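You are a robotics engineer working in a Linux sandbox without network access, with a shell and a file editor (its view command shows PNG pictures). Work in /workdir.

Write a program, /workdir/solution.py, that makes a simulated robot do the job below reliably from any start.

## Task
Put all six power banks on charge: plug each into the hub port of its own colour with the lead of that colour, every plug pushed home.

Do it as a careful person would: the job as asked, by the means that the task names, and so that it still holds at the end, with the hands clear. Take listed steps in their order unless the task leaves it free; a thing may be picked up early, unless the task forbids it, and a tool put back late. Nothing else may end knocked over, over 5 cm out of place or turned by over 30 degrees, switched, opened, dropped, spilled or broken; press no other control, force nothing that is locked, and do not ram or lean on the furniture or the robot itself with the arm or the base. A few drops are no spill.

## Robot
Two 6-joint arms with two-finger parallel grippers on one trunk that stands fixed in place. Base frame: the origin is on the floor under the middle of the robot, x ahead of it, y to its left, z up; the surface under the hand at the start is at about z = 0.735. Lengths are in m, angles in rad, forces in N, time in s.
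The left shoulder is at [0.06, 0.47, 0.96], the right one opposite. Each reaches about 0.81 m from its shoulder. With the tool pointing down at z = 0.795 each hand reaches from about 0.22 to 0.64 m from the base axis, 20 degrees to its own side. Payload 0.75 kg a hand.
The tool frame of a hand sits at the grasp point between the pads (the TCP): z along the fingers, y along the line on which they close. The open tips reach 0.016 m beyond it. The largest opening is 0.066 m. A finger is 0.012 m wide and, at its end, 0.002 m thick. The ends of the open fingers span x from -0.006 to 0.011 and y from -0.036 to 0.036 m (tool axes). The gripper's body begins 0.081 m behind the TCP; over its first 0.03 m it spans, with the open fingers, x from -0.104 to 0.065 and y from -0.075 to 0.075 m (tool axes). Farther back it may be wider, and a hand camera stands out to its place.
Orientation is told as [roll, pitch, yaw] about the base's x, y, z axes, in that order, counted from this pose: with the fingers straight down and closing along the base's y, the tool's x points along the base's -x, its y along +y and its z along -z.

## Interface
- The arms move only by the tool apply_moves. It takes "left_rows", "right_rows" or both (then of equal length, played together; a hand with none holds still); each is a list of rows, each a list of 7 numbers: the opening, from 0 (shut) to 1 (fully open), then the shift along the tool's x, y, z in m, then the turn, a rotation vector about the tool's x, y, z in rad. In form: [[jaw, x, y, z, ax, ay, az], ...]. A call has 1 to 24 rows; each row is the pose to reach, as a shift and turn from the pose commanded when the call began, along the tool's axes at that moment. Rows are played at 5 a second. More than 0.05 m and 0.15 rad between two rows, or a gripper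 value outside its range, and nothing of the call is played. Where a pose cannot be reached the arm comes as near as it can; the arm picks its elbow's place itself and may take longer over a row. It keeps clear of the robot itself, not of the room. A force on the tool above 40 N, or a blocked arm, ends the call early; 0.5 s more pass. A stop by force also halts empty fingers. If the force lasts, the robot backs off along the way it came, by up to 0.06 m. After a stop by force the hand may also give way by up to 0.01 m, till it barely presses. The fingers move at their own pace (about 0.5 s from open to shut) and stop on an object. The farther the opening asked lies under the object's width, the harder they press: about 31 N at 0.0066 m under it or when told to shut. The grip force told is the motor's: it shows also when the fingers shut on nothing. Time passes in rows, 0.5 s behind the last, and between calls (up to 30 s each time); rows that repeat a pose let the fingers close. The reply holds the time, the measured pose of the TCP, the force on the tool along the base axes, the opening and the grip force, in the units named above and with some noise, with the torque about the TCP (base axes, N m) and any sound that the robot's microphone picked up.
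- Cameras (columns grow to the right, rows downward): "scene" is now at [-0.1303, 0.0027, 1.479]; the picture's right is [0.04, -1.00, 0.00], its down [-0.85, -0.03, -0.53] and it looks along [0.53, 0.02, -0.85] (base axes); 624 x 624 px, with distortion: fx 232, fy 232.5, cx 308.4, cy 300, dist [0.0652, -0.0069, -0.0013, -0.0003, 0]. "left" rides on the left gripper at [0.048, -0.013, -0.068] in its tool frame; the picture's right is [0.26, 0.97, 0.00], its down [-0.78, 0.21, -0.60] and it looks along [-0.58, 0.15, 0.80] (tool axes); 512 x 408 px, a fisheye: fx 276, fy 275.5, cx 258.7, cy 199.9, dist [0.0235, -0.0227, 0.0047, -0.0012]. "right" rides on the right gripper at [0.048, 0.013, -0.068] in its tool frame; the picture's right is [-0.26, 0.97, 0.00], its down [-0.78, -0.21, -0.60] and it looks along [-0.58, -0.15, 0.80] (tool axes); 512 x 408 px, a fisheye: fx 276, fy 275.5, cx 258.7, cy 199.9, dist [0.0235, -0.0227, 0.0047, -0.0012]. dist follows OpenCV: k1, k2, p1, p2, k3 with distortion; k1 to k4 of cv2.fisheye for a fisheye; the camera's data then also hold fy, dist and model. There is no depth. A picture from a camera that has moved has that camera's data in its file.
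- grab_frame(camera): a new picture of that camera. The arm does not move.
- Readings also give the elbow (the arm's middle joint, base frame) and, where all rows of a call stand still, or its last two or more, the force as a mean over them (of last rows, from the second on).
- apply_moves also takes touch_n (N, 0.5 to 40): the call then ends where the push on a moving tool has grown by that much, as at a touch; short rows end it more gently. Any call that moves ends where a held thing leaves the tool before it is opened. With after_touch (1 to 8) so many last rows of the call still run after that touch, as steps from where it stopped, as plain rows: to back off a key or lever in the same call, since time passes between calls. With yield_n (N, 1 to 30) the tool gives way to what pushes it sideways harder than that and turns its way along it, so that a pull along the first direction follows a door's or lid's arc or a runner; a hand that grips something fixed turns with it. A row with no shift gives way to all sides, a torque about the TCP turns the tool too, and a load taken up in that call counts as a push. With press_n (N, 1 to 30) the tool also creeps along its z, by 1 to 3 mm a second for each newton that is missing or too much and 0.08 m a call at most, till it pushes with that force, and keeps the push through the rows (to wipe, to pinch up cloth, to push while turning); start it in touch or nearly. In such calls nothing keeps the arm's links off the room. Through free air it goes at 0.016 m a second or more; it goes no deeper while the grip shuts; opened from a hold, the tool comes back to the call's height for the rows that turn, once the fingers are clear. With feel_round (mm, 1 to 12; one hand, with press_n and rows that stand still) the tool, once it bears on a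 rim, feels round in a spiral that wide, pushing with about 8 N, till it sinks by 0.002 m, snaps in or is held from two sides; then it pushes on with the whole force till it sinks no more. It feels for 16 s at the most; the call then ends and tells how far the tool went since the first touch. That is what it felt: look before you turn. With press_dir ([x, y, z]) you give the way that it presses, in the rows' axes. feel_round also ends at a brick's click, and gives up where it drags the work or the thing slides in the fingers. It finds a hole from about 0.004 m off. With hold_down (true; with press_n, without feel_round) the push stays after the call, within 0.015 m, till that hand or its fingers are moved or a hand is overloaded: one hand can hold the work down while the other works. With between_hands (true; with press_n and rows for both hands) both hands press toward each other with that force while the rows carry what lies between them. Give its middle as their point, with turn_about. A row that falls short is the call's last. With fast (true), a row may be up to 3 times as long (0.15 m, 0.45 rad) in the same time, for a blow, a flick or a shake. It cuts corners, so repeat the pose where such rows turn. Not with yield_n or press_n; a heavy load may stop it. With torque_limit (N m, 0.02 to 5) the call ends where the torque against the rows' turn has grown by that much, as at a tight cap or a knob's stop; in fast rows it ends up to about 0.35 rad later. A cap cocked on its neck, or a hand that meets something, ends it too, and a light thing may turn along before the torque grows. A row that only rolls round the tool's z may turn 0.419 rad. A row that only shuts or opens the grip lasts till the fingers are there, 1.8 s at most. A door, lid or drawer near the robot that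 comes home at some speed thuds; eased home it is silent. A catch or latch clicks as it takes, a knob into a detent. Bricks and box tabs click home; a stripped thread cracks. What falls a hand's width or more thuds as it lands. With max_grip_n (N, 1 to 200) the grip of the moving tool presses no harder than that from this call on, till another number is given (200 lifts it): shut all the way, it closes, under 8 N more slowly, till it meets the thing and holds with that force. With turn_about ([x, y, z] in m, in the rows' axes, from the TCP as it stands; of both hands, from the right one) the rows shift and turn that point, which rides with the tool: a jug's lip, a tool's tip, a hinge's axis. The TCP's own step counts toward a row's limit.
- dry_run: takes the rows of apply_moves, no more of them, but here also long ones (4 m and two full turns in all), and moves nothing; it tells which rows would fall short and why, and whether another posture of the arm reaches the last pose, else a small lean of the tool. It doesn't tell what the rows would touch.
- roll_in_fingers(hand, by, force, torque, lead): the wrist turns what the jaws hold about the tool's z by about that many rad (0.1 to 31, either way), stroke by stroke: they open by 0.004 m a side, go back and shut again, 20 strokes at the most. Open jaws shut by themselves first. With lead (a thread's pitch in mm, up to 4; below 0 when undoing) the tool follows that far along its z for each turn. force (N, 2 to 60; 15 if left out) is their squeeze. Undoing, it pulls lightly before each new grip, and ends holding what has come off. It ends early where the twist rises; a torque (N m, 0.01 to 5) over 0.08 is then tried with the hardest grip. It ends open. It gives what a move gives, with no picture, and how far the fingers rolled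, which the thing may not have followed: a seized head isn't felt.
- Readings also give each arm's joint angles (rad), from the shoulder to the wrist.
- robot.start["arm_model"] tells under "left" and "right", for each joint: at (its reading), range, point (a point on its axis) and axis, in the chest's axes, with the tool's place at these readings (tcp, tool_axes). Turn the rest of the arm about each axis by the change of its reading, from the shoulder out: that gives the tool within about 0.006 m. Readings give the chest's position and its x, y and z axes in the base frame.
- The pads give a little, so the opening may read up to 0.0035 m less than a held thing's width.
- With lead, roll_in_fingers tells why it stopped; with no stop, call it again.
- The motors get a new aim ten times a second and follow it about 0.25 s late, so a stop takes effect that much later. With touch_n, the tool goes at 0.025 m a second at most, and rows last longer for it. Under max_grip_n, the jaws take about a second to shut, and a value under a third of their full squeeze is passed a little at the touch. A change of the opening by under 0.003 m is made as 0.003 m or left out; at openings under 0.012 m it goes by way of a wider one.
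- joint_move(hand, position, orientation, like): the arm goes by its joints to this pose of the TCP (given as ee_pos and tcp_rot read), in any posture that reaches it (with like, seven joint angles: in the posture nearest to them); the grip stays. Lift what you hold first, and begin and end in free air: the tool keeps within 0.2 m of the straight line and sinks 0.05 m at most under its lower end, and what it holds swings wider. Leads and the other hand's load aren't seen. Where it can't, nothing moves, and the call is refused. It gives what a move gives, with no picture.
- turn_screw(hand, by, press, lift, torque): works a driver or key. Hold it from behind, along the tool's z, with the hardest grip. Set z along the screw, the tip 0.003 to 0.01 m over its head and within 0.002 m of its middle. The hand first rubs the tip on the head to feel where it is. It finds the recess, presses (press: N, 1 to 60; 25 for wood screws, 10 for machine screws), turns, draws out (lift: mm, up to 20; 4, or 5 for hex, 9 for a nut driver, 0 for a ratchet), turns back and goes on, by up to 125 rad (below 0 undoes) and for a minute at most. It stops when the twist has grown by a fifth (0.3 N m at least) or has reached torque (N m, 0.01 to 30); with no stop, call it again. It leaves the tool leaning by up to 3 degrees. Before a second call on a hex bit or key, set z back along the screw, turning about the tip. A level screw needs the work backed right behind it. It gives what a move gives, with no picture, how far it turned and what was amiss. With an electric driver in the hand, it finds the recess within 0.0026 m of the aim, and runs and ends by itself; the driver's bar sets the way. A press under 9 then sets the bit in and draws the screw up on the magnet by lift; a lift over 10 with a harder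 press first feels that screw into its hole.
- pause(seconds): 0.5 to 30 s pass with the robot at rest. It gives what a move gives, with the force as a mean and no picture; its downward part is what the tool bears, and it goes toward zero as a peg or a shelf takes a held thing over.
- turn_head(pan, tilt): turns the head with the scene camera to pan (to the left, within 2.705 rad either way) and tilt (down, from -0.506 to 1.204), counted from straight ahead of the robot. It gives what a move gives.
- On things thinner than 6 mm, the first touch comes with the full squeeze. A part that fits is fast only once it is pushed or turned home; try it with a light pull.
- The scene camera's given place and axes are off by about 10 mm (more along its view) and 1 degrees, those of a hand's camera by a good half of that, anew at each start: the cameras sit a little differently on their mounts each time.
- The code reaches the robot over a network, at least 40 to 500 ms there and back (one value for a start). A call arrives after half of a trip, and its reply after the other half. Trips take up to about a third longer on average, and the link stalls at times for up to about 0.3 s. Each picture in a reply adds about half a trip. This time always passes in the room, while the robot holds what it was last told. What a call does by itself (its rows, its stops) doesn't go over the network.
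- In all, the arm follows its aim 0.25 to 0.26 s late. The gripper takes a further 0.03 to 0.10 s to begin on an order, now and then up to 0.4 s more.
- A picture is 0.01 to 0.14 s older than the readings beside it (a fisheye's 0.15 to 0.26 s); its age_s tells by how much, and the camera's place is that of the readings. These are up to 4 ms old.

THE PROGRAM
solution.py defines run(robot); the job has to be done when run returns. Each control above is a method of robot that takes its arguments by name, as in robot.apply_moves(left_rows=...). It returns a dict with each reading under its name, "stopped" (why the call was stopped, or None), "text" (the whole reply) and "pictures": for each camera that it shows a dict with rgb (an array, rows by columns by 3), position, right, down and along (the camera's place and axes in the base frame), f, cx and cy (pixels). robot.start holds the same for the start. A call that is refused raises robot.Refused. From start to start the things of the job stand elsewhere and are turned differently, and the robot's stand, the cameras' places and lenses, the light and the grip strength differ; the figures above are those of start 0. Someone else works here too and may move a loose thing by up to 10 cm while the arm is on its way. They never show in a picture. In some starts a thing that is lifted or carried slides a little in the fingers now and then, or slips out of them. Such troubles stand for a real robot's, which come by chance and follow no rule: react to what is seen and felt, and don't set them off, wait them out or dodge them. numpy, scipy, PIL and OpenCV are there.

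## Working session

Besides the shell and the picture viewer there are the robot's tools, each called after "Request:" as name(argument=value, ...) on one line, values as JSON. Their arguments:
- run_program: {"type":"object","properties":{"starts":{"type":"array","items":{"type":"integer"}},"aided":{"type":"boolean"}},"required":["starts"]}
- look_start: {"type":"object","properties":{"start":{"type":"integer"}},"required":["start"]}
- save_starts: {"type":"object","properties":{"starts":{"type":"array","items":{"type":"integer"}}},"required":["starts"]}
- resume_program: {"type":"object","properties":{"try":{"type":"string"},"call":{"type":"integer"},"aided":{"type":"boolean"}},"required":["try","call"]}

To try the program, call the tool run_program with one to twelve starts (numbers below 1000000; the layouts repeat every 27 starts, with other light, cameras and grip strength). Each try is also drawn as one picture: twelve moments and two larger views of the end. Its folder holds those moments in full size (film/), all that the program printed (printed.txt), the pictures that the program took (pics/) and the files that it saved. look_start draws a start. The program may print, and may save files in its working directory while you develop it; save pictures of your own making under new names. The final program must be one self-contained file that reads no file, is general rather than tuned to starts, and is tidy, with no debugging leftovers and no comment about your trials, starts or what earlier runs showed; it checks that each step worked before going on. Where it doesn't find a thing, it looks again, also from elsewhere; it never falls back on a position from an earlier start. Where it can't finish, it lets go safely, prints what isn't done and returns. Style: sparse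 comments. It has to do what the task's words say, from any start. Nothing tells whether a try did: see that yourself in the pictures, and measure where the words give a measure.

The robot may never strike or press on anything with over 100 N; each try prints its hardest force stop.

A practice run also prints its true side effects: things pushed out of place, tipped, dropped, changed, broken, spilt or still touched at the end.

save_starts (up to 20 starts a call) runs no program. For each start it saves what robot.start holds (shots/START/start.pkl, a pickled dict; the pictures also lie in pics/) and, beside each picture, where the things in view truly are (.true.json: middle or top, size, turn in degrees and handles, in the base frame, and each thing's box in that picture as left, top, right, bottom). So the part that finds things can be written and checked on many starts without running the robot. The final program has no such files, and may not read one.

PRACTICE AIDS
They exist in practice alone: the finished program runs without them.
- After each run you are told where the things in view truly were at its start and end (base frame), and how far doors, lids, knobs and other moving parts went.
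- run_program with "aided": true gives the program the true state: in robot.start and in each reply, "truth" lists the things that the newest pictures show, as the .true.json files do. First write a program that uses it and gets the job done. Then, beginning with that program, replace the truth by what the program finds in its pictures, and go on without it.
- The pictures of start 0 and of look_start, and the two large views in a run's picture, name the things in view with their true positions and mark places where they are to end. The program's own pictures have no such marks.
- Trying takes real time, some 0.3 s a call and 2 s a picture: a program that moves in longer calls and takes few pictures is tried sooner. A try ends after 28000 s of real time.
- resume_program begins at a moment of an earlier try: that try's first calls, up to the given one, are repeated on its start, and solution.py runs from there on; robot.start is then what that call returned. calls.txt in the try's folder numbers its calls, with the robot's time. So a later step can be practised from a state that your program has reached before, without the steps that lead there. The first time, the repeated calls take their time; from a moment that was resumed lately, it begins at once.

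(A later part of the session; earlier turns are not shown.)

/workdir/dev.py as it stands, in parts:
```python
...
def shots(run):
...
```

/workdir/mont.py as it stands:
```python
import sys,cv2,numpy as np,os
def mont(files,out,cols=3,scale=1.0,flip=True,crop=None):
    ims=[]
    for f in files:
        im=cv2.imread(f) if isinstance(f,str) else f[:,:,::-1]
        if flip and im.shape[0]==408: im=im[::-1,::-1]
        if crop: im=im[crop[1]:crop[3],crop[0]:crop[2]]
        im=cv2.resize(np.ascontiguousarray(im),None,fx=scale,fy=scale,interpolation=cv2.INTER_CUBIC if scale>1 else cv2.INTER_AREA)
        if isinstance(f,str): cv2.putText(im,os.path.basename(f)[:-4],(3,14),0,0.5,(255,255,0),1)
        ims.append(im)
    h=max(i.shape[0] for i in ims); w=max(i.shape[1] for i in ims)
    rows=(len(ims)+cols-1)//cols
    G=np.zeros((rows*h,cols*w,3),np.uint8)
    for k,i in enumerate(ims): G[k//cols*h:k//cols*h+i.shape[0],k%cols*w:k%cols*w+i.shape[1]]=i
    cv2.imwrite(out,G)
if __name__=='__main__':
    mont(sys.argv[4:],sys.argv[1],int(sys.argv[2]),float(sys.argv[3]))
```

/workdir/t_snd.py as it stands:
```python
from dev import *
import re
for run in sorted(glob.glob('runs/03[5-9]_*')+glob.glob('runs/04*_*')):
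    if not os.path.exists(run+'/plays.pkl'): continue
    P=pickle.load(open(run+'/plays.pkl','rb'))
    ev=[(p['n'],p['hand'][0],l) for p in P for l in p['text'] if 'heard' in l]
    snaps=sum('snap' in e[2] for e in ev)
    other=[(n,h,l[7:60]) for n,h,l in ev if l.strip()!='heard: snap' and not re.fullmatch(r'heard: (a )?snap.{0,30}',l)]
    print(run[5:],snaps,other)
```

View /workdir/tmp/a.png

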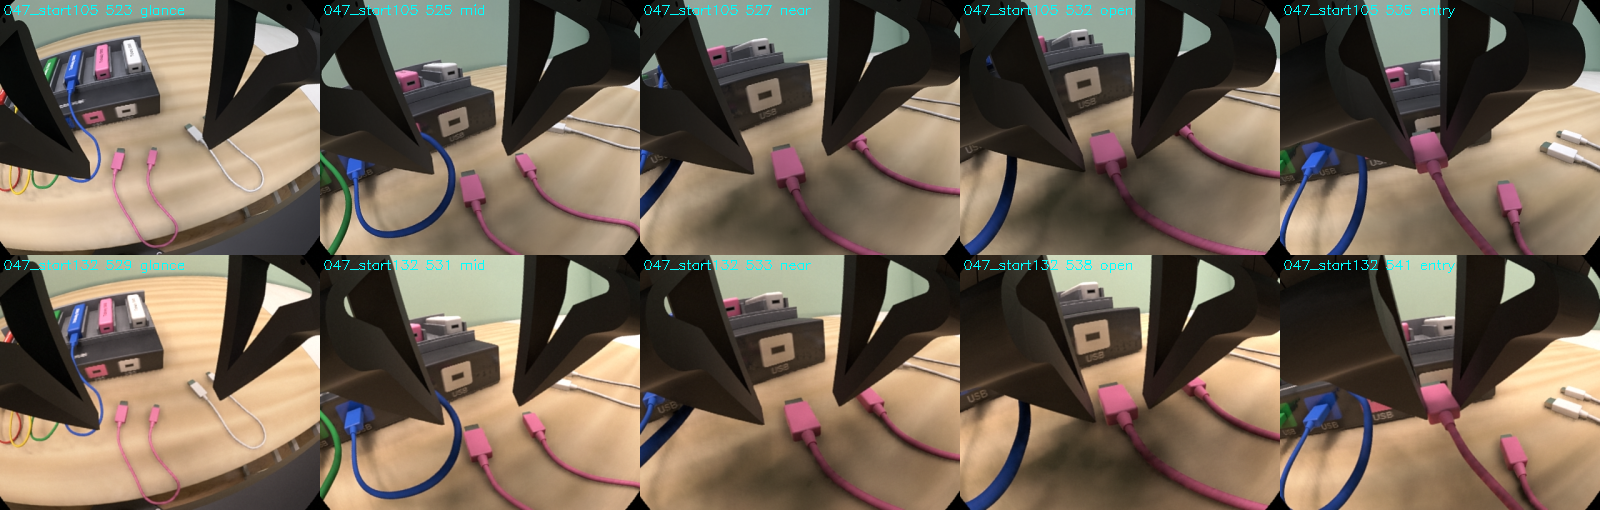

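Request:
run_program(starts=[119,120,123,127,128,129,130,131,133,134,135,136])

```text
start 119: the program ran to its end; ended at 1180 s after 702 calls; force stops 0; side effects: none; picture: runs/048_start119/film.png
truly, at the start (base frame, m): short red lead middle [0.462, 0.177, 0.737]; wide red plug middle [0.546, 0.161, 0.739], turned -115.0 degrees; narrow red plug middle [0.53, 0.124, 0.739], turned -115.0 degrees; short yellow lead middle [0.329, 0.156, 0.737]; wide yellow plug middle [0.409, 0.128, 0.739], turned -122.0 degrees; narrow yellow plug middle [0.388, 0.094, 0.739], turned -122.0 degrees; short green lead middle [0.415, 0.265, 0.737]; wide green plug middle [0.478, 0.323, 0.739], turned -61.0 degrees; narrow green plug middle [0.498, 0.288, 0.739], turned -61.0 degrees; short blue lead middle [0.455, -0.527, 0.737]; wide blue plug middle [0.539, -0.51, 0.739], turned -92.0 degrees; narrow blue plug middle [0.538, -0.55, 0.739], turned -92.0 degrees; short pink lead middle [0.492, -0.446, 0.737]; wide pink plug middle [0.567, -0.406, 0.739], turned -76.0 degrees; narrow pink plug middle [0.577, -0.445, 0.739], turned -76.0 degrees; short white lead middle [0.285, -0.214, 0.737]
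truly, at the end (base frame, m): short red lead middle [0.382, 0.002, 0.772]; wide red plug middle [0.432, 0.031, 0.763], turned -90.0 degrees; narrow red plug middle [0.483, 0.003, 0.808], turned -90.0 degrees; short yellow lead middle [0.382, -0.059, 0.784]; wide yellow plug middle [0.433, -0.025, 0.763], turned -89.0 degrees; narrow yellow plug middle [0.484, -0.054, 0.808], turned -90.0 degrees; short green lead middle [0.381, -0.11, 0.787]; wide green plug middle [0.433, -0.081, 0.763], turned -90.0 degrees; narrow green plug middle [0.484, -0.109, 0.808], turned -90.0 degrees; short blue lead middle [0.382, -0.169, 0.779]; wide blue plug middle [0.433, -0.137, 0.763], turned -90.0 degrees; narrow blue plug middle [0.484, -0.165, 0.808], turned -90.0 degrees; short pink lead middle [0.382, -0.224, 0.78]; wide pink plug middle [0.433, -0.193, 0.763], turned -90.0 degrees; narrow pink plug middle [0.483, -0.22, 0.808], turned -90.0 degrees; short white lead middle [0.384, -0.283, 0.783]
 [-0.1 -0.1 -0.7]
[695]  seat s 74 0.93 p 67 0.96 [-0.2  0.   0. ] [-0.1 -0.6  0.2]
[697]  seat s 44 0.96 p 38 0.73 [-0.5  0.   0. ] [-0.   1.5 -0.1]
CHECKED 12 697
                                                                                                                                                                                                                                                                                                                                                                                                                                                                                                                                                                                                                                                                                                                                                                                                                                                                                                                                                                                                                                                                                                                                                                                                                                                                            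                                                                                                                                                                                                                                                                                                                                                                                                                                                                                                                                                                                                                                                                                                                                                                                                                                                                                                                                                                                                                                                                                                                
RESULT 12 home; tries 18 missing

start 120: the program ran to its end; ended at 1403 s after 732 calls; force stops 0; side effects: none; picture: runs/048_start120/film.png
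truly, at the start (base frame, m): short red lead middle [0.493, 0.304, 0.737]; wide red plug middle [0.575, 0.329, 0.739], turned -87.0 degrees; narrow red plug middle [0.578, 0.289, 0.739], turned -87.0 degrees; short yellow lead middle [0.239, 0.293, 0.736]; wide yellow plug middle [0.323, 0.309, 0.739], turned -93.0 degrees; narrow yellow plug middle [0.321, 0.269, 0.739], turned -93.0 degrees; short green lead middle [0.437, 0.418, 0.737]; wide green plug middle [0.52, 0.399, 0.739], turned -117.0 degrees; narrow green plug middle [0.503, 0.363, 0.739], turned -117.0 degrees; short blue lead middle [0.466, -0.238, 0.737]; wide blue plug middle [0.551, -0.243, 0.739], turned -107.0 degrees; narrow blue plug middle [0.54, -0.281, 0.739], turned -107.0 degrees; short pink lead middle [0.3, -0.351, 0.737]; wide pink plug middle [0.383, -0.33, 0.739], turned -90.0 degrees; narrow pink plug middle [0.383, -0.37, 0.739], turned -90.0 degrees; short white lead middle [0.302, -0.073, 0.737]
truly, at the end (base frame, m): short red lead middle [0.409, 0.196, 0.779]; wide red plug middle [0.46, 0.228, 0.763], turned -91.0 degrees; narrow red plug middle [0.511, 0.199, 0.808], turned -90.0 degrees; short yellow lead middle [0.408, 0.142, 0.778]; wide yellow plug middle [0.459, 0.172, 0.763], turned -91.0 degrees; narrow yellow plug middle [0.51, 0.143, 0.808], turned -90.0 degrees; short green lead middle [0.409, 0.091, 0.768]; wide green plug middle [0.459, 0.116, 0.763], turned -91.0 degrees; narrow green plug middle [0.509, 0.087, 0.808], turned -91.0 degrees; short blue lead middle [0.409, 0.031, 0.769]; wide blue plug middle [0.458, 0.06, 0.763], turned -91.0 degrees; narrow blue plug middle [0.509, 0.032, 0.808], turned -91.0 degrees; short pink lead middle [0.406,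 -0.029, 0.779]; wide pink plug middle [0.457, 0.003, 0.763], turned -90.0 degrees; narrow pink plug middle [0.508, -0.025, 0.808], turned -91.0 degrees; short white lead middle [0.406, -0.085, 0.782]
 [-0.  -0.2 -0.2]
[725]  seat s 93 0.93 p 57 0.97 [-0.3 -0.   0.1] [-0.2  0.6 -0.1]
[727]  seat s 58 0.98 p 54 0.95 [-0.2 -0.2  0.1] [ 0.2  0.5 -0.1]
CHECKED 12 727
                                                                                                                                                                                                                                                                                                                                                                                                                                                                                                                                                                                                                                                                                                                                                                                                                                                                                                                                                                                                                                                                                                                                                                                                                                                                                                                                                                                                                                                                                                                                                                                                                                                                                                                                                                                                                                                                                                                                                                                                                                                                                                                  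                                                                                                                                                                                                                                                                          
RESULT 12 home; tries 20 missing

start 123: the program ran to its end; ended at 1774 s after 885 calls; force stops 0; side effects: none; picture: runs/048_start123/film.png
truly, at the start (base frame, m): short red lead middle [0.454, 0.188, 0.737]; wide red plug middle [0.514, 0.249, 0.739], turned -58.0 degrees; narrow red plug middle [0.536, 0.216, 0.739], turned -58.0 degrees; short yellow lead middle [0.274, 0.072, 0.737]; wide yellow plug middle [0.359, 0.061, 0.739], turned -111.0 degrees; narrow yellow plug middle [0.345, 0.024, 0.739], turned -111.0 degrees; short green lead middle [0.468, 0.367, 0.737]; wide green plug middle [0.554, 0.367, 0.739], turned -104.0 degrees; narrow green plug middle [0.545, 0.328, 0.739], turned -104.0 degrees; short blue lead middle [0.39, -0.459, 0.737]; wide blue plug middle [0.457, -0.407, 0.739], turned -67.0 degrees; narrow blue plug middle [0.474, -0.444, 0.739], turned -67.0 degrees; short pink lead middle [0.476, -0.469, 0.737]; wide pink plug middle [0.56, -0.441, 0.739], turned -107.0 degrees; narrow pink plug middle [0.548, -0.48, 0.739], turned -107.0 degrees; short white lead middle [0.295, -0.318, 0.737]
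truly, at the end (base frame, m): short red lead middle [0.38, 0.003, 0.781]; wide red plug middle [0.423, 0.046, 0.763], turned -79.0 degrees; narrow red plug middle [0.478, 0.028, 0.808], turned -78.0 degrees; short yellow lead middle [0.391, -0.051, 0.78]; wide yellow plug middle [0.433, -0.009, 0.763], turned -79.0 degrees; narrow yellow plug middle [0.489, -0.027, 0.808], turned -79.0 degrees; short green lead middle [0.402, -0.1, 0.768]; wide green plug middle [0.444, -0.064, 0.763], turned -80.0 degrees; narrow green plug middle [0.5, -0.081, 0.808], turned -79.0 degrees; short blue lead middle [0.412, -0.162, 0.78]; wide blue plug middle [0.455, -0.119, 0.763], turned -78.0 degrees; narrow blue plug middle [0.511, -0.137, 0.808], turned -79.0 degrees; short pink lead middle [0.451, -0.218, 0.787]; wide pink plug middle [0.466, -0.174, 0.763], turned -79.0 degrees; narrow pink plug middle [0.522, -0.191, 0.809], turned -79.0 degrees; short white lead middle [0.434, -0.272, 0.782]
 [ 0.1  0.3 -1.1]
[878]  seat s 98 0.86 p 33 0.73 [-0.9  0.1 -0. ] [ 0.  -1.1 -0.2]
[880]  seat s 54 1.00 p 42 0.74 [ 0.5 -0.1  0.1] [ 0.1 -0.7  0. ]
CHECKED 12 880
                                                                                                                                                                                                                                                                                                                                                                                                                                                                                                                                                                                                                                                                                                                                                                                                                                                                                                                                                                                                                                                                                                                                                                                                                                                                                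                                                                                                                                                                                                                                                                                                                                                                                                                                                                                                                                                                                                                                                                                                                                                                                                                                                                                                                                                                                                                                                                                                            
RESULT 12 home; tries 23 missing

start 127: the program ran to its end; ended at 2713 s after 1601 calls; force stops 0; side effects: none; picture: runs/048_start127/film.png
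truly, at the start (base frame, m): short red lead middle [0.491, 0.275, 0.737]; wide red plug middle [0.55, 0.336, 0.739], turned -58.0 degrees; narrow red plug middle [0.572, 0.303, 0.739], turned -58.0 degrees; short yellow lead middle [0.481, 0.193, 0.737]; wide yellow plug middle [0.556, 0.233, 0.739], turned -75.0 degrees; narrow yellow plug middle [0.567, 0.195, 0.739], turned -75.0 degrees; short green lead middle [0.487, 0.446, 0.737]; wide green plug middle [0.572, 0.44, 0.739], turned -108.0 degrees; narrow green plug middle [0.56, 0.402, 0.739], turned -108.0 degrees; short blue lead middle [0.48, -0.244, 0.737]; wide blue plug middle [0.563, -0.264, 0.739], turned -117.0 degrees; narrow blue plug middle [0.546, -0.3, 0.739], turned -117.0 degrees; short pink lead middle [0.249, -0.481, 0.737]; wide pink plug middle [0.325, -0.441, 0.739], turned -76.0 degrees; narrow pink plug middle [0.335, -0.479, 0.739], turned -76.0 degrees; short white lead middle [0.373, -0.35, 0.737]
truly, at the end (base frame, m): short red lead middle [0.391, 0.056, 0.779]; wide red plug middle [0.435, 0.099, 0.763], turned -78.0 degrees; narrow red plug middle [0.489, 0.081, 0.808], turned -77.0 degrees; short yellow lead middle [0.402, 0.002, 0.781]; wide yellow plug middle [0.446, 0.044, 0.763], turned -78.0 degrees; narrow yellow plug middle [0.501, 0.027, 0.808], turned -77.0 degrees; short green lead middle [0.415, -0.055, 0.778]; wide green plug middle [0.458, -0.011, 0.763], turned -77.0 degrees; narrow green plug middle [0.513, -0.028, 0.808], turned -77.0 degrees; short blue lead middle [0.426, -0.108, 0.78]; wide blue plug middle [0.47, -0.066, 0.763], turned -78.0 degrees; narrow blue plug middle [0.524, -0.082, 0.808], turned -76.0 degrees; short pink lead middle [0.438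, -0.162, 0.779]; wide pink plug middle [0.482, -0.12, 0.763], turned -78.0 degrees; narrow pink plug middle [0.536, -0.137, 0.808], turned -77.0 degrees; short white lead middle [0.452, -0.218, 0.783]
 0.92 hold [-16.5   0.   24.4] 24.6 tip [5.4 0.9 0.8] [-0.6  0.4 -1.5]
[1593]  seat s 45 0.80 p 41 0.79 [0.4 0.5 0.1] [-0.3  0.1 -0.1]
STEP narrow white plug 1593
                                                                                                                                                                                                                                                                                                                                                                                                                                                                                                                                                                                                                                                                                                                                                                                                                                                                                                                                                                                                                                                                                                                                                                                                                                                                                                                                                                                                                                                                                                                                                                                                                                                                                                                                                                                                                                                                                                                                                                                                                                                                                                                   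                                                                                                                                                                                                                                                                         
RESULT 11 home; tries 36 missing wN

start 128: the program ran to its end; ended at 1264 s after 724 calls; force stops 0; side effects: none; picture: runs/048_start128/film.png
truly, at the start (base frame, m): short red lead middle [0.47, 0.295, 0.737]; wide red plug middle [0.533, 0.352, 0.739], turned -61.0 degrees; narrow red plug middle [0.553, 0.318, 0.739], turned -61.0 degrees; short yellow lead middle [0.297, 0.266, 0.737]; wide yellow plug middle [0.372, 0.308, 0.739], turned -75.0 degrees; narrow yellow plug middle [0.384, 0.269, 0.739], turned -75.0 degrees; short green lead middle [0.473, 0.466, 0.737]; wide green plug middle [0.557, 0.448, 0.739], turned -116.0 degrees; narrow green plug middle [0.54, 0.412, 0.739], turned -116.0 degrees; short blue lead middle [0.511, -0.216, 0.737]; wide blue plug middle [0.59, -0.249, 0.739], turned -127.0 degrees; narrow blue plug middle [0.567, -0.282, 0.739], turned -127.0 degrees; short pink lead middle [0.373, -0.347, 0.737]; wide pink plug middle [0.458, -0.351, 0.739], turned -107.0 degrees; narrow pink plug middle [0.447, -0.39, 0.739], turned -107.0 degrees; short white lead middle [0.352, -0.196, 0.737]
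truly, at the end (base frame, m): short red lead middle [0.399, 0.196, 0.779]; wide red plug middle [0.453, 0.223, 0.763], turned -97.0 degrees; narrow red plug middle [0.5, 0.189, 0.808], turned -96.0 degrees; short yellow lead middle [0.392, 0.142, 0.779]; wide yellow plug middle [0.447, 0.167, 0.763], turned -97.0 degrees; narrow yellow plug middle [0.494, 0.133, 0.808], turned -96.0 degrees; short green lead middle [0.388, 0.09, 0.769]; wide green plug middle [0.44, 0.112, 0.763], turned -97.0 degrees; narrow green plug middle [0.487, 0.078, 0.808], turned -97.0 degrees; short blue lead middle [0.379, 0.028, 0.779]; wide blue plug middle [0.433, 0.056, 0.763], turned -96.0 degrees; narrow blue plug middle [0.48, 0.023, 0.808], turned -97.0 degrees; short pink lead middle [0.373, -0.026, 0.78]; wide pink plug middle [0.427, 0.0, 0.763], turned -97.0 degrees; narrow pink plug middle [0.475, -0.033, 0.808], turned -97.0 degrees; short white lead middle [0.368, -0.086, 0.78]
 [-0.2 -0.5 -0.5]
[717]  seat s 85 0.92 p 55 0.89 [-0.2 -0.1  0.1] [-0.   0.1  0.5]
[719]  seat s 42 1.00 p 43 0.83 [-0.5  0.1  0.1] [-0.3  0.5  0.2]
CHECKED 12 719
                                                                                                                                                                                                                                                                                                                                                                                                                                                                                                                                                                                                                                                                                                                                                                                                                                                                                                                                                                                                                                                                                                                                                                                                                                                                                            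                                                                                                                                                                                                                                                                                                                                                                                                                                                                                                                                                                                                                                                                                                                                                                                                                                                                                                                                                                                                                                                                                                
RESULT 12 home; tries 19 missing

start 129: the program ran to its end; ended at 1422 s after 815 calls; force stops 0; side effects: none; picture: runs/048_start129/film.png
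truly, at the start (base frame, m): short red lead middle [0.393, 0.295, 0.737]; wide red plug middle [0.45, 0.36, 0.739], turned -54.0 degrees; narrow red plug middle [0.473, 0.328, 0.739], turned -55.0 degrees; short yellow lead middle [0.363, 0.214, 0.737]; wide yellow plug middle [0.439, 0.25, 0.739], turned -75.0 degrees; narrow yellow plug middle [0.445, 0.229, 0.739], turned -70.0 degrees; short green lead middle [0.288, 0.4, 0.737]; wide green plug middle [0.369, 0.428, 0.739], turned -85.0 degrees; narrow green plug middle [0.373, 0.388, 0.739], turned -85.0 degrees; short blue lead middle [0.437, -0.401, 0.737]; wide blue plug middle [0.5, -0.342, 0.739], turned -61.0 degrees; narrow blue plug middle [0.519, -0.377, 0.739], turned -62.0 degrees; short pink lead middle [0.391, -0.445, 0.739]; wide pink plug middle [0.476, -0.442, 0.74], turned -99.0 degrees; narrow pink plug middle [0.469, -0.478, 0.739], turned -103.0 degrees; short white lead middle [0.318, -0.219, 0.737]
truly, at the end (base frame, m): short red lead middle [0.391, 0.119, 0.778]; wide red plug middle [0.439, 0.155, 0.763], turned -87.0 degrees; narrow red plug middle [0.492, 0.129, 0.808], turned -86.0 degrees; short yellow lead middle [0.393, 0.064, 0.779]; wide yellow plug middle [0.442, 0.098, 0.763], turned -85.0 degrees; narrow yellow plug middle [0.495, 0.073, 0.808], turned -87.0 degrees; short green lead middle [0.398, 0.014, 0.769]; wide green plug middle [0.445, 0.043, 0.763], turned -87.0 degrees; narrow green plug middle [0.498, 0.018, 0.808], turned -87.0 degrees; short blue lead middle [0.399, -0.049, 0.779]; wide blue plug middle [0.448, -0.013, 0.763], turned -87.0 degrees; narrow blue plug middle [0.5, -0.039, 0.808], turned -87.0 degrees; short pink lead middle [0.401, -0.1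, 0.777]; wide pink plug middle [0.451, -0.069, 0.763], turned -87.0 degrees; narrow pink plug middle [0.504, -0.094, 0.808], turned -87.0 degrees; short white lead middle [0.406, -0.161, 0.781]
 [-0.   0.  -0.8]
[808]  seat s 87 0.96 p 63 0.95 [-0.6  0.   0.1] [-0.1 -0.1  0.1]
[810]  seat s 52 1.00 p 46 0.88 [-0.7 -0.1  0.1] [ 0.1  2.2 -0.3]
CHECKED 12 810
                                                                                                                                                                                                                                                                                                                                                                                                                                                                                                                                                                                                                                                                                                                                                                                                                                                                                                                                                                                                                                                                                                                                                                                                                                                                                                                                                                                                                                                                                                                                                                                                                                                                                                                                                                                                                                                                                                                                                                                                                                                                                                                        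                                                                                                                                                                                                                                                                    
RESULT 12 home; tries 20 missing

start 130: the program ran to its end; ended at 1363 s after 770 calls; force stops 0; side effects: none; picture: runs/048_start130/film.png
truly, at the start (base frame, m): short red lead middle [0.438, 0.259, 0.737]; wide red plug middle [0.523, 0.26, 0.739], turned -103.0 degrees; narrow red plug middle [0.515, 0.221, 0.739], turned -103.0 degrees; short yellow lead middle [0.281, 0.008, 0.737]; wide yellow plug middle [0.355, 0.051, 0.739], turned -74.0 degrees; narrow yellow plug middle [0.367, 0.013, 0.739], turned -74.0 degrees; short green lead middle [0.514, 0.324, 0.737]; wide green plug middle [0.598, 0.309, 0.739], turned -114.0 degrees; narrow green plug middle [0.582, 0.272, 0.739], turned -114.0 degrees; short blue lead middle [0.491, -0.412, 0.738]; wide blue plug middle [0.569, -0.376, 0.739], turned -110.0 degrees; narrow blue plug middle [0.556, -0.414, 0.739], turned -110.0 degrees; short pink lead middle [0.445, -0.523, 0.737]; wide pink plug middle [0.523, -0.487, 0.739], turned -80.0 degrees; narrow pink plug middle [0.531, -0.526, 0.739], turned -80.0 degrees; short white lead middle [0.414, -0.458, 0.737]
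truly, at the end (base frame, m): short red lead middle [0.38, -0.016, 0.782]; wide red plug middle [0.429, 0.019, 0.763], turned -87.0 degrees; narrow red plug middle [0.482, -0.006, 0.808], turned -87.0 degrees; short yellow lead middle [0.383, -0.071, 0.779]; wide yellow plug middle [0.432, -0.037, 0.763], turned -87.0 degrees; narrow yellow plug middle [0.485, -0.062, 0.808], turned -87.0 degrees; short green lead middle [0.385, -0.127, 0.784]; wide green plug middle [0.435, -0.093, 0.763], turned -87.0 degrees; narrow green plug middle [0.487, -0.119, 0.808], turned -87.0 degrees; short blue lead middle [0.425, -0.201, 0.78]; wide blue plug middle [0.437, -0.148, 0.763], turned -89.0 degrees; narrow blue plug middle [0.491, -0.174, 0.809], turned -87.0 degrees; short pink lead middle [0.392, -0.24, 0.78]; wide pink plug middle [0.44, -0.205, 0.763], turned -87.0 degrees; narrow pink plug middle [0.493, -0.23, 0.808], turned -87.0 degrees; short white lead middle [0.393, -0.293, 0.79]
 [-0.3 -0.2  0.1]
[763]  seat s 45 1.00 p 42 0.81 [-1.4  0.3  0.7] [-2.   5.1 -0.7]
[765]  seat s 42 0.93 p 42 0.74 [-0.1  0.1  0.1] [-0.2 -0.5 -0.5]
CHECKED 12 765
                                                                                                                                                                                                                                                                                                                                                                                                                                                                                                                                                                                                                                                                                                                                                                                                                                                                                                                                                                                                                                                                                                                                                                                                                                                                              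                                                                                                                                                                                                                                                                                                                                                                                                                                                                                                                                                                                                                                                                                                                                                                                                                                                                                                                                                                                                                                                                                                              
RESULT 12 home; tries 19 missing

start 131: the program ran to its end; ended at 1297 s after 739 calls; force stops 0; side effects: none; picture: runs/048_start131/film.png
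truly, at the start (base frame, m): short red lead middle [0.434, 0.253, 0.741]; wide red plug middle [0.511, 0.288, 0.739], turned -79.0 degrees; narrow red plug middle [0.519, 0.249, 0.739], turned -79.0 degrees; short yellow lead middle [0.355, 0.243, 0.737]; wide yellow plug middle [0.439, 0.228, 0.739], turned -114.0 degrees; narrow yellow plug middle [0.423, 0.191, 0.739], turned -114.0 degrees; short green lead middle [0.482, 0.401, 0.737]; wide green plug middle [0.565, 0.382, 0.739], turned -117.0 degrees; narrow green plug middle [0.548, 0.346, 0.739], turned -117.0 degrees; short blue lead middle [0.291, -0.443, 0.737]; wide blue plug middle [0.341, -0.374, 0.739], turned -50.0 degrees; narrow blue plug middle [0.367, -0.404, 0.739], turned -50.0 degrees; short pink lead middle [0.449, -0.431, 0.737]; wide pink plug middle [0.533, -0.416, 0.739], turned -94.0 degrees; narrow pink plug middle [0.531, -0.456, 0.739], turned -94.0 degrees; short white lead middle [0.454, -0.312, 0.737]
truly, at the end (base frame, m): short red lead middle [0.381, 0.117, 0.786]; wide red plug middle [0.438, 0.134, 0.763], turned -102.0 degrees; narrow red plug middle [0.483, 0.096, 0.808], turned -102.0 degrees; short yellow lead middle [0.37, 0.06, 0.78]; wide yellow plug middle [0.426, 0.08, 0.763], turned -102.0 degrees; narrow yellow plug middle [0.471, 0.041, 0.808], turned -102.0 degrees; short green lead middle [0.358, 0.004, 0.779]; wide green plug middle [0.414, 0.025, 0.763], turned -102.0 degrees; narrow green plug middle [0.459, -0.014, 0.808], turned -102.0 degrees; short blue lead middle [0.346, -0.05, 0.779]; wide blue plug middle [0.402, -0.03, 0.763], turned -102.0 degrees; narrow blue plug middle [0.447, -0.068, 0.808], turned -102.0 degrees; short pink lead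 middle [0.335, -0.104, 0.777]; wide pink plug middle [0.39, -0.085, 0.763], turned -102.0 degrees; narrow pink plug middle [0.435, -0.122, 0.808], turned -102.0 degrees; short white lead middle [0.322, -0.161, 0.782]
 [ 0.1 -0.1 -0.4]
[732]  seat s 85 0.89 p 63 0.91 [-0.2 -0.4  0.1] [ 0.3 -0.7 -0.2]
[734]  seat s 53 1.00 p 52 0.91 [-0.5  0.1  0.1] [-0.   0.5  0. ]
CHECKED 12 734
                                                                                                                                                                                                                                                                                                                                                                                                                                                                                                                                                                                                                                                                                                                                                                                                                                                                                                                                                                                                                                                                                                                                                                                                                                                                                                                                                                                                                                                                                                                                                                                                                                                                                                                                                                                                                                                                                                                                                                                                                                                                                                 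                                                                                                                                                                                                                                                                                           
RESULT 12 home; tries 18 missing

start 133: the program ran to its end; ended at 1346 s after 737 calls; force stops 0; side effects: none; picture: runs/048_start133/film.png
truly, at the start (base frame, m): short red lead middle [0.55, 0.271, 0.738]; wide red plug middle [0.609, 0.33, 0.739], turned -53.0 degrees; narrow red plug middle [0.633, 0.298, 0.739], turned -53.0 degrees; short yellow lead middle [0.443, 0.254, 0.737]; wide yellow plug middle [0.528, 0.266, 0.739], turned -95.0 degrees; narrow yellow plug middle [0.525, 0.226, 0.739], turned -95.0 degrees; short green lead middle [0.416, 0.374, 0.737]; wide green plug middle [0.502, 0.372, 0.739], turned -105.0 degrees; narrow green plug middle [0.492, 0.333, 0.739], turned -105.0 degrees; short blue lead middle [0.504, -0.306, 0.738]; wide blue plug middle [0.586, -0.28, 0.739], turned -89.0 degrees; narrow blue plug middle [0.587, -0.32, 0.739], turned -89.0 degrees; short pink lead middle [0.494, -0.455, 0.737]; wide pink plug middle [0.562, -0.403, 0.739], turned -66.0 degrees; narrow pink plug middle [0.579, -0.439, 0.739], turned -66.0 degrees; short white lead middle [0.44, -0.301, 0.737]
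truly, at the end (base frame, m): short red lead middle [0.391, 0.105, 0.781]; wide red plug middle [0.447, 0.123, 0.763], turned -99.0 degrees; narrow red plug middle [0.493, 0.086, 0.808], turned -99.0 degrees; short yellow lead middle [0.383, 0.045, 0.78]; wide yellow plug middle [0.438, 0.067, 0.763], turned -99.0 degrees; narrow yellow plug middle [0.484, 0.032, 0.808], turned -99.0 degrees; short green lead middle [0.372, -0.011, 0.783]; wide green plug middle [0.429, 0.012, 0.763], turned -99.0 degrees; narrow green plug middle [0.474, -0.024, 0.808], turned -99.0 degrees; short blue lead middle [0.365, -0.069, 0.78]; wide blue plug middle [0.42, -0.044, 0.763], turned -100.0 degrees; narrow blue plug middle [0.466, -0.079, 0.808], turned -100.0 degrees; short pink lead middle [0.355, -0.122, 0.78]; wide pink plug middle [0.411, -0.099, 0.763], turned -99.0 degrees; narrow pink plug middle [0.457, -0.134, 0.809], turned -100.0 degrees; short white lead middle [0.347, -0.179, 0.783]
 [ 0.2  0.4 -0.4]
[730]  seat s 87 0.95 p 67 0.96 [-0.2 -0.3  0.1] [ 0.  -0.8  0. ]
[732]  seat s 51 1.00 p 46 0.87 [-0.3 -0.3  0.2] [-0.2  1.9  0.2]
CHECKED 12 732
                                                                                                                                                                                                                                                                                                                                                                                                                                                                                                                                                                                                                                                                                                                                                                                                                                                                                                                                                                                                                                                                                                                                                                                                                                                                              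                                                                                                                                                                                                                                                                                                                                                                                                                                                                                                                                                                                                                                                                                                                                                                                                                                                                                                                                                                                                                                                                                                              
RESULT 12 home; tries 19 missing

start 134: the program ran to its end; ended at 1219 s after 688 calls; force stops 0; side effects: none; picture: runs/048_start134/film.png
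truly, at the start (base frame, m): short red lead middle [0.507, 0.416, 0.737]; wide red plug middle [0.591, 0.402, 0.739], turned -113.0 degrees; narrow red plug middle [0.576, 0.365, 0.739], turned -113.0 degrees; short yellow lead middle [0.337, 0.256, 0.737]; wide yellow plug middle [0.419, 0.279, 0.739], turned -88.0 degrees; narrow yellow plug middle [0.422, 0.239, 0.739], turned -88.0 degrees; short green lead middle [0.43, 0.313, 0.737]; wide green plug middle [0.512, 0.332, 0.739], turned -87.0 degrees; narrow green plug middle [0.515, 0.292, 0.739], turned -87.0 degrees; short blue lead middle [0.519, -0.311, 0.737]; wide blue plug middle [0.604, -0.302, 0.739], turned -98.0 degrees; narrow blue plug middle [0.599, -0.342, 0.739], turned -98.0 degrees; short pink lead middle [0.446, -0.414, 0.737]; wide pink plug middle [0.527, -0.388, 0.739], turned -86.0 degrees; narrow pink plug middle [0.53, -0.428, 0.739], turned -86.0 degrees; short white lead middle [0.302, -0.263, 0.737]
truly, at the end (base frame, m): short red lead middle [0.405, 0.155, 0.778]; wide red plug middle [0.461, 0.177, 0.763], turned -101.0 degrees; narrow red plug middle [0.505, 0.14, 0.808], turned -101.0 degrees; short yellow lead middle [0.396, 0.106, 0.769]; wide yellow plug middle [0.449, 0.123, 0.763], turned -102.0 degrees; narrow yellow plug middle [0.494, 0.085, 0.808], turned -101.0 degrees; short green lead middle [0.382, 0.049, 0.782]; wide green plug middle [0.439, 0.067, 0.763], turned -101.0 degrees; narrow green plug middle [0.483, 0.03, 0.808], turned -101.0 degrees; short blue lead middle [0.375, -0.006, 0.768]; wide blue plug middle [0.428, 0.012, 0.763], turned -102.0 degrees; narrow blue plug middle [0.473, -0.025, 0.808], turned -101.0 degrees; short pink lead middle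 [0.36, -0.064, 0.78]; wide pink plug middle [0.417, -0.043, 0.763], turned -101.0 degrees; narrow pink plug middle [0.46, -0.08, 0.808], turned -101.0 degrees; short white lead middle [0.35, -0.121, 0.783]
 [ 0.  -0.3 -0.4]
[681]  seat s 91 0.92 p 58 0.89 [-0.3 -0.1  0.1] [-0.2  0.4 -0.1]
[683]  seat s 48 1.00 p 39 0.75 [-0.5  0.1  0.1] [-0.2  1.  -0.1]
CHECKED 12 683
                                                                                                                                                                                                                                                                                                                                                                                                                                                                                                                                                                                                                                                                                                                                                                                                                                                                                                                                                                                                                                                                                                                                                                                                                                                                                                                                                                                                                                                                                                                                                                                                                                                                                                                                                                                                                                                                                                                                                                                                                                                                                                            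                                                                                                                                                                                                                                                                                
RESULT 12 home; tries 17 missing

start 135: the program ran to its end; ended at 1335 s after 753 calls; force stops 0; side effects: none; picture: runs/048_start135/film.png
truly, at the start (base frame, m): short red lead middle [0.46, 0.337, 0.737]; wide red plug middle [0.535, 0.378, 0.739], turned -75.0 degrees; narrow red plug middle [0.546, 0.34, 0.739], turned -75.0 degrees; short yellow lead middle [0.275, 0.21, 0.737]; wide yellow plug middle [0.348, 0.255, 0.739], turned -71.0 degrees; narrow yellow plug middle [0.361, 0.217, 0.739], turned -71.0 degrees; short green lead middle [0.428, 0.53, 0.737]; wide green plug middle [0.512, 0.513, 0.739], turned -115.0 degrees; narrow green plug middle [0.495, 0.477, 0.739], turned -115.0 degrees; short blue lead middle [0.455, -0.352, 0.738]; wide blue plug middle [0.515, -0.29, 0.74], turned -57.0 degrees; narrow blue plug middle [0.536, -0.324, 0.739], turned -59.0 degrees; short pink lead middle [0.508, -0.287, 0.737]; wide pink plug middle [0.591, -0.269, 0.739], turned -92.0 degrees; narrow pink plug middle [0.591, -0.309, 0.739], turned -91.0 degrees; short white lead middle [0.353, -0.184, 0.737]
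truly, at the end (base frame, m): short red lead middle [0.378, 0.207, 0.778]; wide red plug middle [0.433, 0.233, 0.763], turned -97.0 degrees; narrow red plug middle [0.48, 0.199, 0.808], turned -97.0 degrees; short yellow lead middle [0.371, 0.152, 0.779]; wide yellow plug middle [0.426, 0.178, 0.763], turned -97.0 degrees; narrow yellow plug middle [0.473, 0.142, 0.808], turned -97.0 degrees; short green lead middle [0.364, 0.097, 0.777]; wide green plug middle [0.418, 0.122, 0.763], turned -97.0 degrees; narrow green plug middle [0.466, 0.087, 0.808], turned -97.0 degrees; short blue lead middle [0.357, 0.042, 0.778]; wide blue plug middle [0.411, 0.067, 0.763], turned -97.0 degrees; narrow blue plug middle [0.458, 0.033, 0.808], turned -97.0 degrees; short pink lead middle [0.35, -0.015, 0.779]; wide pink plug middle [0.404, 0.011, 0.763], turned -97.0 degrees; narrow pink plug middle [0.452, -0.024, 0.808], turned -97.0 degrees; short white lead middle [0.343, -0.072, 0.782]
 [ 0.2 -0.2 -0.1]
[746]  seat s 88 0.98 p 67 0.96 [-0.1 -0.3  0. ] [ 0.  -0.7 -0.3]
[748]  seat s 45 0.98 p 48 0.91 [-0.6  0.2  0.2] [-0.1  1.4 -0.4]
CHECKED 12 748
                                                                                                                                                                                                                                                                                                                                                                                                                                                                                                                                                                                                                                                                                                                                                                                                                                                                                                                                                                                                                                                                                                                                                                                                                                                                                     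                                                                                                                                                                                                                                                                                                                                                                                                                                                                                                                                                                                                                                                                                                                                                                                                                                                                                                                                                                                                                                                                                                       
RESULT 12 home; tries 18 missing

start 136: the program ran to its end; ended at 1589 s after 857 calls; force stops 0; side effects: none; picture: runs/048_start136/film.png
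truly, at the start (base frame, m): short red lead middle [0.455, 0.231, 0.737]; wide red plug middle [0.541, 0.234, 0.739], turned -102.0 degrees; narrow red plug middle [0.533, 0.194, 0.739], turned -102.0 degrees; short yellow lead middle [0.272, 0.06, 0.737]; wide yellow plug middle [0.341, 0.111, 0.739], turned -67.0 degrees; narrow yellow plug middle [0.357, 0.074, 0.739], turned -67.0 degrees; short green lead middle [0.407, 0.31, 0.737]; wide green plug middle [0.487, 0.343, 0.739], turned -82.0 degrees; narrow green plug middle [0.493, 0.303, 0.739], turned -82.0 degrees; short blue lead middle [0.467, -0.271, 0.737]; wide blue plug middle [0.55, -0.289, 0.739], turned -116.0 degrees; narrow blue plug middle [0.534, -0.325, 0.739], turned -116.0 degrees; short pink lead middle [0.496, -0.521, 0.737]; wide pink plug middle [0.561, -0.465, 0.739], turned -63.0 degrees; narrow pink plug middle [0.58, -0.501, 0.739], turned -63.0 degrees; short white lead middle [0.312, -0.116, 0.737]
truly, at the end (base frame, m): short red lead middle [0.411, 0.07, 0.781]; wide red plug middle [0.459, 0.106, 0.763], turned -86.0 degrees; narrow red plug middle [0.513, 0.081, 0.808], turned -85.0 degrees; short yellow lead middle [0.415, 0.016, 0.778]; wide yellow plug middle [0.464, 0.05, 0.763], turned -86.0 degrees; narrow yellow plug middle [0.517, 0.027, 0.808], turned -85.0 degrees; short green lead middle [0.42, -0.041, 0.781]; wide green plug middle [0.468, -0.006, 0.763], turned -86.0 degrees; narrow green plug middle [0.521, -0.029, 0.808], turned -86.0 degrees; short blue lead middle [0.423, -0.097, 0.779]; wide blue plug middle [0.472, -0.062, 0.763], turned -86.0 degrees; narrow blue plug middle [0.524, -0.086, 0.808], turned -85.0 degrees; short pink lead middle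 [0.428, -0.153, 0.779]; wide pink plug middle [0.476, -0.118, 0.763], turned -86.0 degrees; narrow pink plug middle [0.53, -0.142, 0.808], turned -85.0 degrees; short white lead middle [0.434, -0.211, 0.778]
 [-0.2 -0.6 -0.2]
[850]  seat s 83 0.92 p 57 0.95 [-0.4  0.1  0.1] [-0.2 -0.   0.2]
[852]  seat s 54 0.98 p 45 0.87 [-0.4 -0.3  0.2] [-0.1  0.9  0.4]
CHECKED 12 852
                                                                                                                                                                                                                                                                                                                                                                                                                                                                                                                                                                                                                                                                                                                                                                                                                                                                                                                                                                                                                                                                                                                                                                                                                                                                                                                                                                                                                                                                                                                                                                                                                                                                                                                                                                                                                                                                                                                                                                                                                                                                                                          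                                                                                                                                                                                                                                                                                  
RESULT 12 home; tries 21 missing
```

```bash
cd /workdir; python3 t_snd.py | grep ^048; grep "NOTE hooked\|trying again" runs/048*/printed.txt | cut -c1-150; python3 summ.py 048_start127 | cut -c1-330
```

```text
048_start119 12 []
048_start120 12 []
048_start123 12 []
048_start127 12 []
048_start128 12 []
048_start129 12 []
048_start130 12 []
048_start131 12 []
048_start133 12 []
048_start134 12 []
048_start135 12 []
048_start136 12 []
runs/048_start120/printed.txt:something is in the way of the left hand; trying again
runs/048_start127/printed.txt:could not make out the port; trying again
runs/048_start128/printed.txt:something is in the way of the left hand; trying again
runs/048_start130/printed.txt:could not line up the narrow white plug; trying again
runs/048_start133/printed.txt:something is in the way of the left hand; trying again
runs/048_start136/printed.txt:[762]the narrow white plug has turned in the fingers; trying again
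== 048_start127
 !! [24] EDGE [256. 254.]
 L53T [49] FERRY red left 26 [-50 64] -0 -4,-13 0.87 width 1.8 STEP rW
 L55T [77] rW c0.00 l 0.45: m1 n.86 o.74 SLID al4 push<16.0,8.3>* seat(59,0.97,0.2) HOME rW
[121] rN c0.00 l 0.45: m1 n.87 o.68 al4 push<18.0,8.1>* seat(46,0.94,0.) HOME rN
 L53T [165] FERRY yellow left 26 [-65 8] -17 -11,-6 0.92 width 1.6 STEP yW
 L55T [195] yW c0.00 l 0.45: m1 n.81 o.77 al4 push<16.0,9.4>* seat(60,1.00,0.3) HOME yW
[240] yN c0.33 l 0.65: m1 n.87 o.75 al2 push<18.0,9.1>* seat(38,0.84,0.4) HOME yN
 L51T [282] FERRY green left 26 [-50 -48] -0 -3,-9 0.95 width 2.1 STEP gW
 L56T [311] gW c0.00 r 0.45: m1 n.88 o.83 al3 push<14.0,10.1>* seat(61,1.00,-0.) HOME gW
[348] gN c0.07 r 0.55: m1 n.94 o.74 al3 push<16.0,8.3>* seat(47,0.98,0.9) HOME gN
 L56T [382] FERRY blue right 28 [ -50 -104] -0 2,-11 0.77 width 2.1 STEP bW
 L54T [402] bW c0.01 r 0.45: m1 n.86 o.85 al3 push<16.0,11.3>* seat(61,1.00,0.3) HOME bW
[438] bN c0.00 r 0.45: m1 n.93 o.75 SLID al2 push<18.0,10.5>* seat(48,0.96,1.2) HOME bN
 L56T  !! [472] NOTE draw wide pink plug 0.80 0.00 [59.3  8.8] bend [ 203.3 -481.1  737. ]
 !! [472] NOTE draw narrow pink plug 0.50 0.00 [59.5  7.8] bend [ 203.3 -481.1  737. ]
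[472] pN c0.50 r 0.0 RELAY: m.97 n.91 o1 STEP pN
 L56T [490] FERRY pink right 28 [ -50 -145] -0 -1,-14 0.97 width 2.3 STEP pW
 L56T [516] pW c0.06 r 0.45: m.97 !! [520] NOTE sidestep 0.114 0.036 [0. 0. 0. 0.]
 n.86 o.80 al3 push<14.0,9.3>* seat(61,1.00,-0.) HOME pW
[558] pN c0.00 r 0.45: m.91 n.91 o.83 SLID al3 push<16.0,8.1>* seat(48,0.96,0.6) HOME pN
 L56T [600] wW c0.32 r 0.25: m.87 n.74 o.70 al5 push<12.0,7.9>* seat(56,0.85,-0.6) HOME wW
[644] wN c0.00 r 0.45: m.89 n.89 o.88 SLID al2 push<16.0,8.9>* seat(46,0.88,-0.5) HOME wN
 seat(63,1.00,-0.1) seat(51,1.00,-0.1) seat(64,1.00,0.1) seat(49,1.00,0.8) seat(60,1.00,-0.5) seat(51,1.00,-0.4) seat(65,1.00,-0.) seat(51,1.00,-0.6) seat(64,1.00,-0.1) seat(50,0.98,-2.6) seat(46,0.88,-2.6) seat(63,0.95,-0.4) seat(46,0.87,-1.2) CHECKED 11 710
 seat(51,0.98,-2.)[712] AGAIN pN  seat(49,0.98,-1.5) m.98 n.85 o.87 push<4.0,0.4> seat(49,0.98,-1.) STEP pN
 seat(51,1.00,-1.2)[742] AGAIN pN  seat(50,1.00,-1.1) m1 n.83 o.79 push<22.0,2.3> seat(49,0.98,0.8) HOME pN
 seat(63,1.00,-0.1) seat(50,1.00,-0.4) seat(64,1.00,0.1) seat(48,0.98,0.7) seat(60,1.00,-0.5) seat(51,1.00,-1.) seat(65,1.00,-0.) seat(51,1.00,-1.2) seat(65,1.00,-0.) seat(48,0.94,0.3) seat(56,0.89,-0.5) seat(44,0.85,-2.5) seat(52,0.91,-2.2) CHECKED 11 827
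 seat(48,0.91,-2.8)[829] AGAIN wN  seat(48,0.92,-2.2) m.92 n.93 o.79 SLID push<16.0,2.7> seat(48,0.96,-0.2) STEP wN
 seat(46,0.87,0.3)[864] AGAIN wN  seat(47,0.90,-0.7) m.90 n.80 o.77 push<18.0,3.> seat(46,0.96,-1.4) STEP wN
 seat(53,0.93,-2.9)[913] AGAIN wN  seat(46,0.88,-2.) m.88 n.80 o.83 SLID push<20.0,3.4> seat(40,0.80,-0.) STEP wN
 seat(41,0.77,-1.4)[962] AGAIN wN  seat(43,0.83,-0.8) m.83 n.78 o.88 SLID push<18.0,3.7> seat(38,0.75,-0.1) STEP wN
 seat(46,0.87,-1.5)[1009] AGAIN wN  seat(46,0.88,-1.2) m.88 n.87 o.77 push<22.0,5.4> seat(47,0.92,-0.9) STEP wN
 seat(45,0.87,-2.3)[1048] AGAIN wN  seat(44,0.85,-1.1) m.85 n.93 o.80 SLID SLID push<18.0,2.7> seat(45,0.88,-0.8) STEP wN
 seat(44,0.83,-1.1)[1084] AGAIN wN  seat(48,0.92,-0.9) m.92 n.80 o.77 SLID push<20.0,4.1> seat(46,0.90,-1.4) STEP wN
 seat(45,0.85,0.3)[1131] AGAIN wN  seat(48,0.92,-1.3) m.92 n.78 o.73 push<12.0,2.3> seat(42,0.84,-1.5) STEP wN
 seat(47,0.89,-2.6)[1177] AGAIN wN  seat(47,0.90,-2.3) m.90 n.87 o.86 SLID SLID push<18.0,1.9> seat(41,0.79,-0.1) STEP wN
 seat(44,0.85,-0.9)[1237] AGAIN wN  seat(41,0.79,-0.5) m.79 n.84 o.76 SLID push<18.0,1.8> !! [1289] could not make out the port
 seat(53,1.00,0.) seat(47,0.92,-1.5) seat(55,0.96,-1.)[1310] AGAIN wN  seat(46,0.88,-1.5) m.88 n.82 o.83 SLID push<18.0,1.9> seat(46,0.88,-1.2) STEP wN
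 seat(45,0.85,0.3)[1356] AGAIN wN  seat(48,0.92,-1.7) m.92 n.84 o.78 SLID push<18.0,2.8> seat(45,0.88,0.8) STEP wN
 seat(34,0.64,2.9)[1406] AGAIN wN  seat(40,0.77,0.8) m.77 n.96 o.83 push<9.5,1.7> seat(45,0.88,-2.6) STEP wN
 seat(45,0.85,-3.1)[1438] AGAIN wN  seat(45,0.87,-2.5) m.87 n.73 o.89 SLID push<20.0,1.7> seat(47,0.90,0.) STEP wN
 seat(44,0.85,-0.8)[1497] AGAIN wN  seat(47,0.90,-0.9) m.90 n.98 o.84 SLID push<9.5,0.8> seat(46,0.88,-0.9) STEP wN
 seat(41,0.77,-1.5)[1538] AGAIN wN  seat(46,0.88,-1.1) m.88 n.93 o.76 SLID push<20.0,3.3> seat(41,0.79,0.4) STEP wN
RESULT 11 home; tries 36 missing wN
```

```bash
cd /workdir; awk '/^\[829\]/,/^\[913\]/' runs/048_start127/printed.txt | cut -c1-190 | head -70; python3 - <<'E'
from dev import *
S=shots('/workdir/runs/048_start127')
print([(k,S[k]['tag']) for k in S if 690<k<715 or 815<k<835])
E
```

```text
[829]  seat s 48 0.92 p 48 0.91 [-2.8 -0.4  0.2] [-0.1  1.6  0.1]
AGAIN narrow white plug
[831]  seat s 55 0.95 p 48 0.92 [-2.2 -0.4  0.2] [-0.   0.7  0.3]
 mid 0.92 48 [ 520.6 -196.3  807.4] [0.4 0.5 5. ]
[833] near 0.93 51 [ 519.2 -197.1  809.5] [-0.1  2.   4.3] 0.7
 down [-0.9  1.  -0.3] [ 9.2  6.1 -4. ]
[838] open 0.79 38 [-16.6  -1.8  23.2] [   0.2 -152.9    0.2] width 0.0108
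[841]  brace left [90.  68.  86.4] [ 36.2 141.7 -11.2] [ 0.2  1.2 -1.9] [-6.5  8.3 19.1]
[845]  again p 23 0.66 s 38 0.88 hold [-17.    0.1  23.6] 27.1 tip [2.1 1.1 2.1] [ 0.1  2.1 -0.5]
[847]  again p 21 0.58 s 39 0.93 hold [-16.9   0.1  23.4] 26.3 tip [1.9 1.  1.4] [ 0.2 -0.3 -0.4]
   push 1.5 [ 0.5 -0.1 -0. ] F [7.7 5.4 0.1]
   push 4.0 [ 1.7 -0.3  0.5] F [ 3.6  3.8 -0.2]
   push 7.0 [ 1.8 -0.8  0.6] F [-4.4  0.2  0. ]
   push 9.5 [ 1.9 -1.   1.5] F [-12.1  -3.2  -0.4]
   push 12.0 [ 2.  -0.5  1.6] F [-11.2  -1.1   0.3]
   push 14.0 [2.3 0.1 1.6] F [-12.3  -0.7   0.5]
   push 16.0 [2.7 0.  1.8] F [-11.4   1.8   0.3]
[856]  end   p 28 0.67 SLID(0.59) s 37 0.97 hold [-20.3   0.2  24.6] 19.3 tip [7.3 1.  4.6] [ 0.3 -7.5  0.2]
[861]  seat s 52 0.95 p 48 0.96 [-0.2  0.5  0.1] [-0.5  1.2 -0.5]
STEP narrow white plug 861
[864]  seat s 49 0.96 p 46 0.87 [0.3 0.1 0.1] [-0.4  2.   0.1]
AGAIN narrow white plug
[866]  seat s 44 0.96 p 47 0.90 [-0.7  0.4  0.1] [-0.4  1.2 -0.4]
 mid 0.90 47 [ 522.5 -194.9  807.3] [-0.   1.2  4.2]
[868] near 0.80 44 [ 521.3 -196.   809.4] [-1.2  2.6  3.8] 0.7
 down [-2.7  1.2 -0.6] [ 9.1  8.  -4.3]
[873] open 0.77 37 [-17.9  -2.   23.7] [   0.5 -152.2   -1. ] width 0.0108
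[876]  brace left [90.  69.  86.4] [ 36.2 141.7 -11.2] [-2.1 -0.7 -2.7] [-5.6  5.8 21.5]
[880]  again p 22 0.65 s 35 0.85 hold [-18.3  -0.   23.8] 28.0 tip [2.8 2.2 3.3] [-0.6  3.2 -0.5]
[882]  again p 21 0.60 s 40 0.89 hold [-18.3   0.   23.6] 26.8 tip [2.3 1.5 1.5] [ 0.3 -0.8 -0.2]
   push 1.5 [ 0.7 -0.2 -0.2] F [ 4.7  3.  -0.2]
   push 4.0 [ 1.  -0.6 -0.1] F [-3.3 -1.1 -0. ]
   push 7.0 [ 0.9 -0.9  0.1] F [-5.6 -0.6 -0. ]
   push 9.5 [ 1.  -0.5  0.4] F [-8.6 -0.8  0.2]
   push 12.0 [ 1.3 -0.5  0.6] F [-8.8  0.6 -0.1]
   push 14.0 [ 1.3 -0.6  0.6] F [-11.6  -0.1  -0.4]
   push 16.0 [ 1.9 -0.6  0.7] F [-16.5  -2.   -0. ]
   push 18.0 [ 2.2 -0.6  1.1] F [-17.5  -0.9  -0. ]
   push 20.0 [ 2.6 -0.6  1.3] F [-22.3  -3.6   0. ]
   push 22.0 [ 4.5 -1.   2.1] F [-20.7  -2.3   0.2]
[894]  end   p 22 0.67 s 36 0.88 hold [-17.2   0.2  25.6] 32.1 tip [3.  0.9 1. ] [ 0.7  5.1 -0.5]
   push 1.5 [ 0.  0. -0.] F [7.1 3.5 0. ]
   push 4.0 [0.4 0.1 0.4] F [ 3.1  2.5 -0.1]
   push 7.0 [ 1.2 -0.7  0.5] F [-2.1  0.2  0.2]
   push 9.5 [ 2.2 -0.6  0.8] F [-5.1 -0.2 -0.2]
   push 12.0 [ 2.3 -0.3  1. ] F [-9.7 -0.5  0.2]
   push 14.0 [ 2.3 -0.4  1. ] F [-13.9  -2.8  -0.1]
   push 16.0 [ 2.5 -0.1  1.6] F [-15.5  -2.4   0.4]
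   push 18.0 [3.  0.1 1.9] F [-14.9  -0.5   0.4]
[905]  end   p 23 0.68 s 33 0.87 hold [-18.3   0.5  25.6] 29.8 tip [3.9 1.1 3.6] [ 0.6 -2.  -0.2]
[910]  seat s 55 0.85 p 46 0.96 [-1.4  0.7  0. ] [-0.5  1.  -0.7]
STEP narrow white plug 910
[913]  seat s 43 0.90 p 53 0.93 [-2.9 -0.   0. ] [ 0.1 -0.5  0.2]
[(691, 'seat'), (694, 'seat'), (696, 'seat'), (698, 'seat'), (700, 'seat'), (702, 'seat'), (704, 'seat'), (706, 'seat'), (708, 'seat'), (710, 'seat'), (712, 'seat'), (714, 'mid'), (817, 'seat'), (819, 'seat'), (821, 'seat'), (823, 'seat'), (825, 'seat'), (827, 'seat'), (829, 'seat'), (831, 'mid'), (833, 'near')]
```

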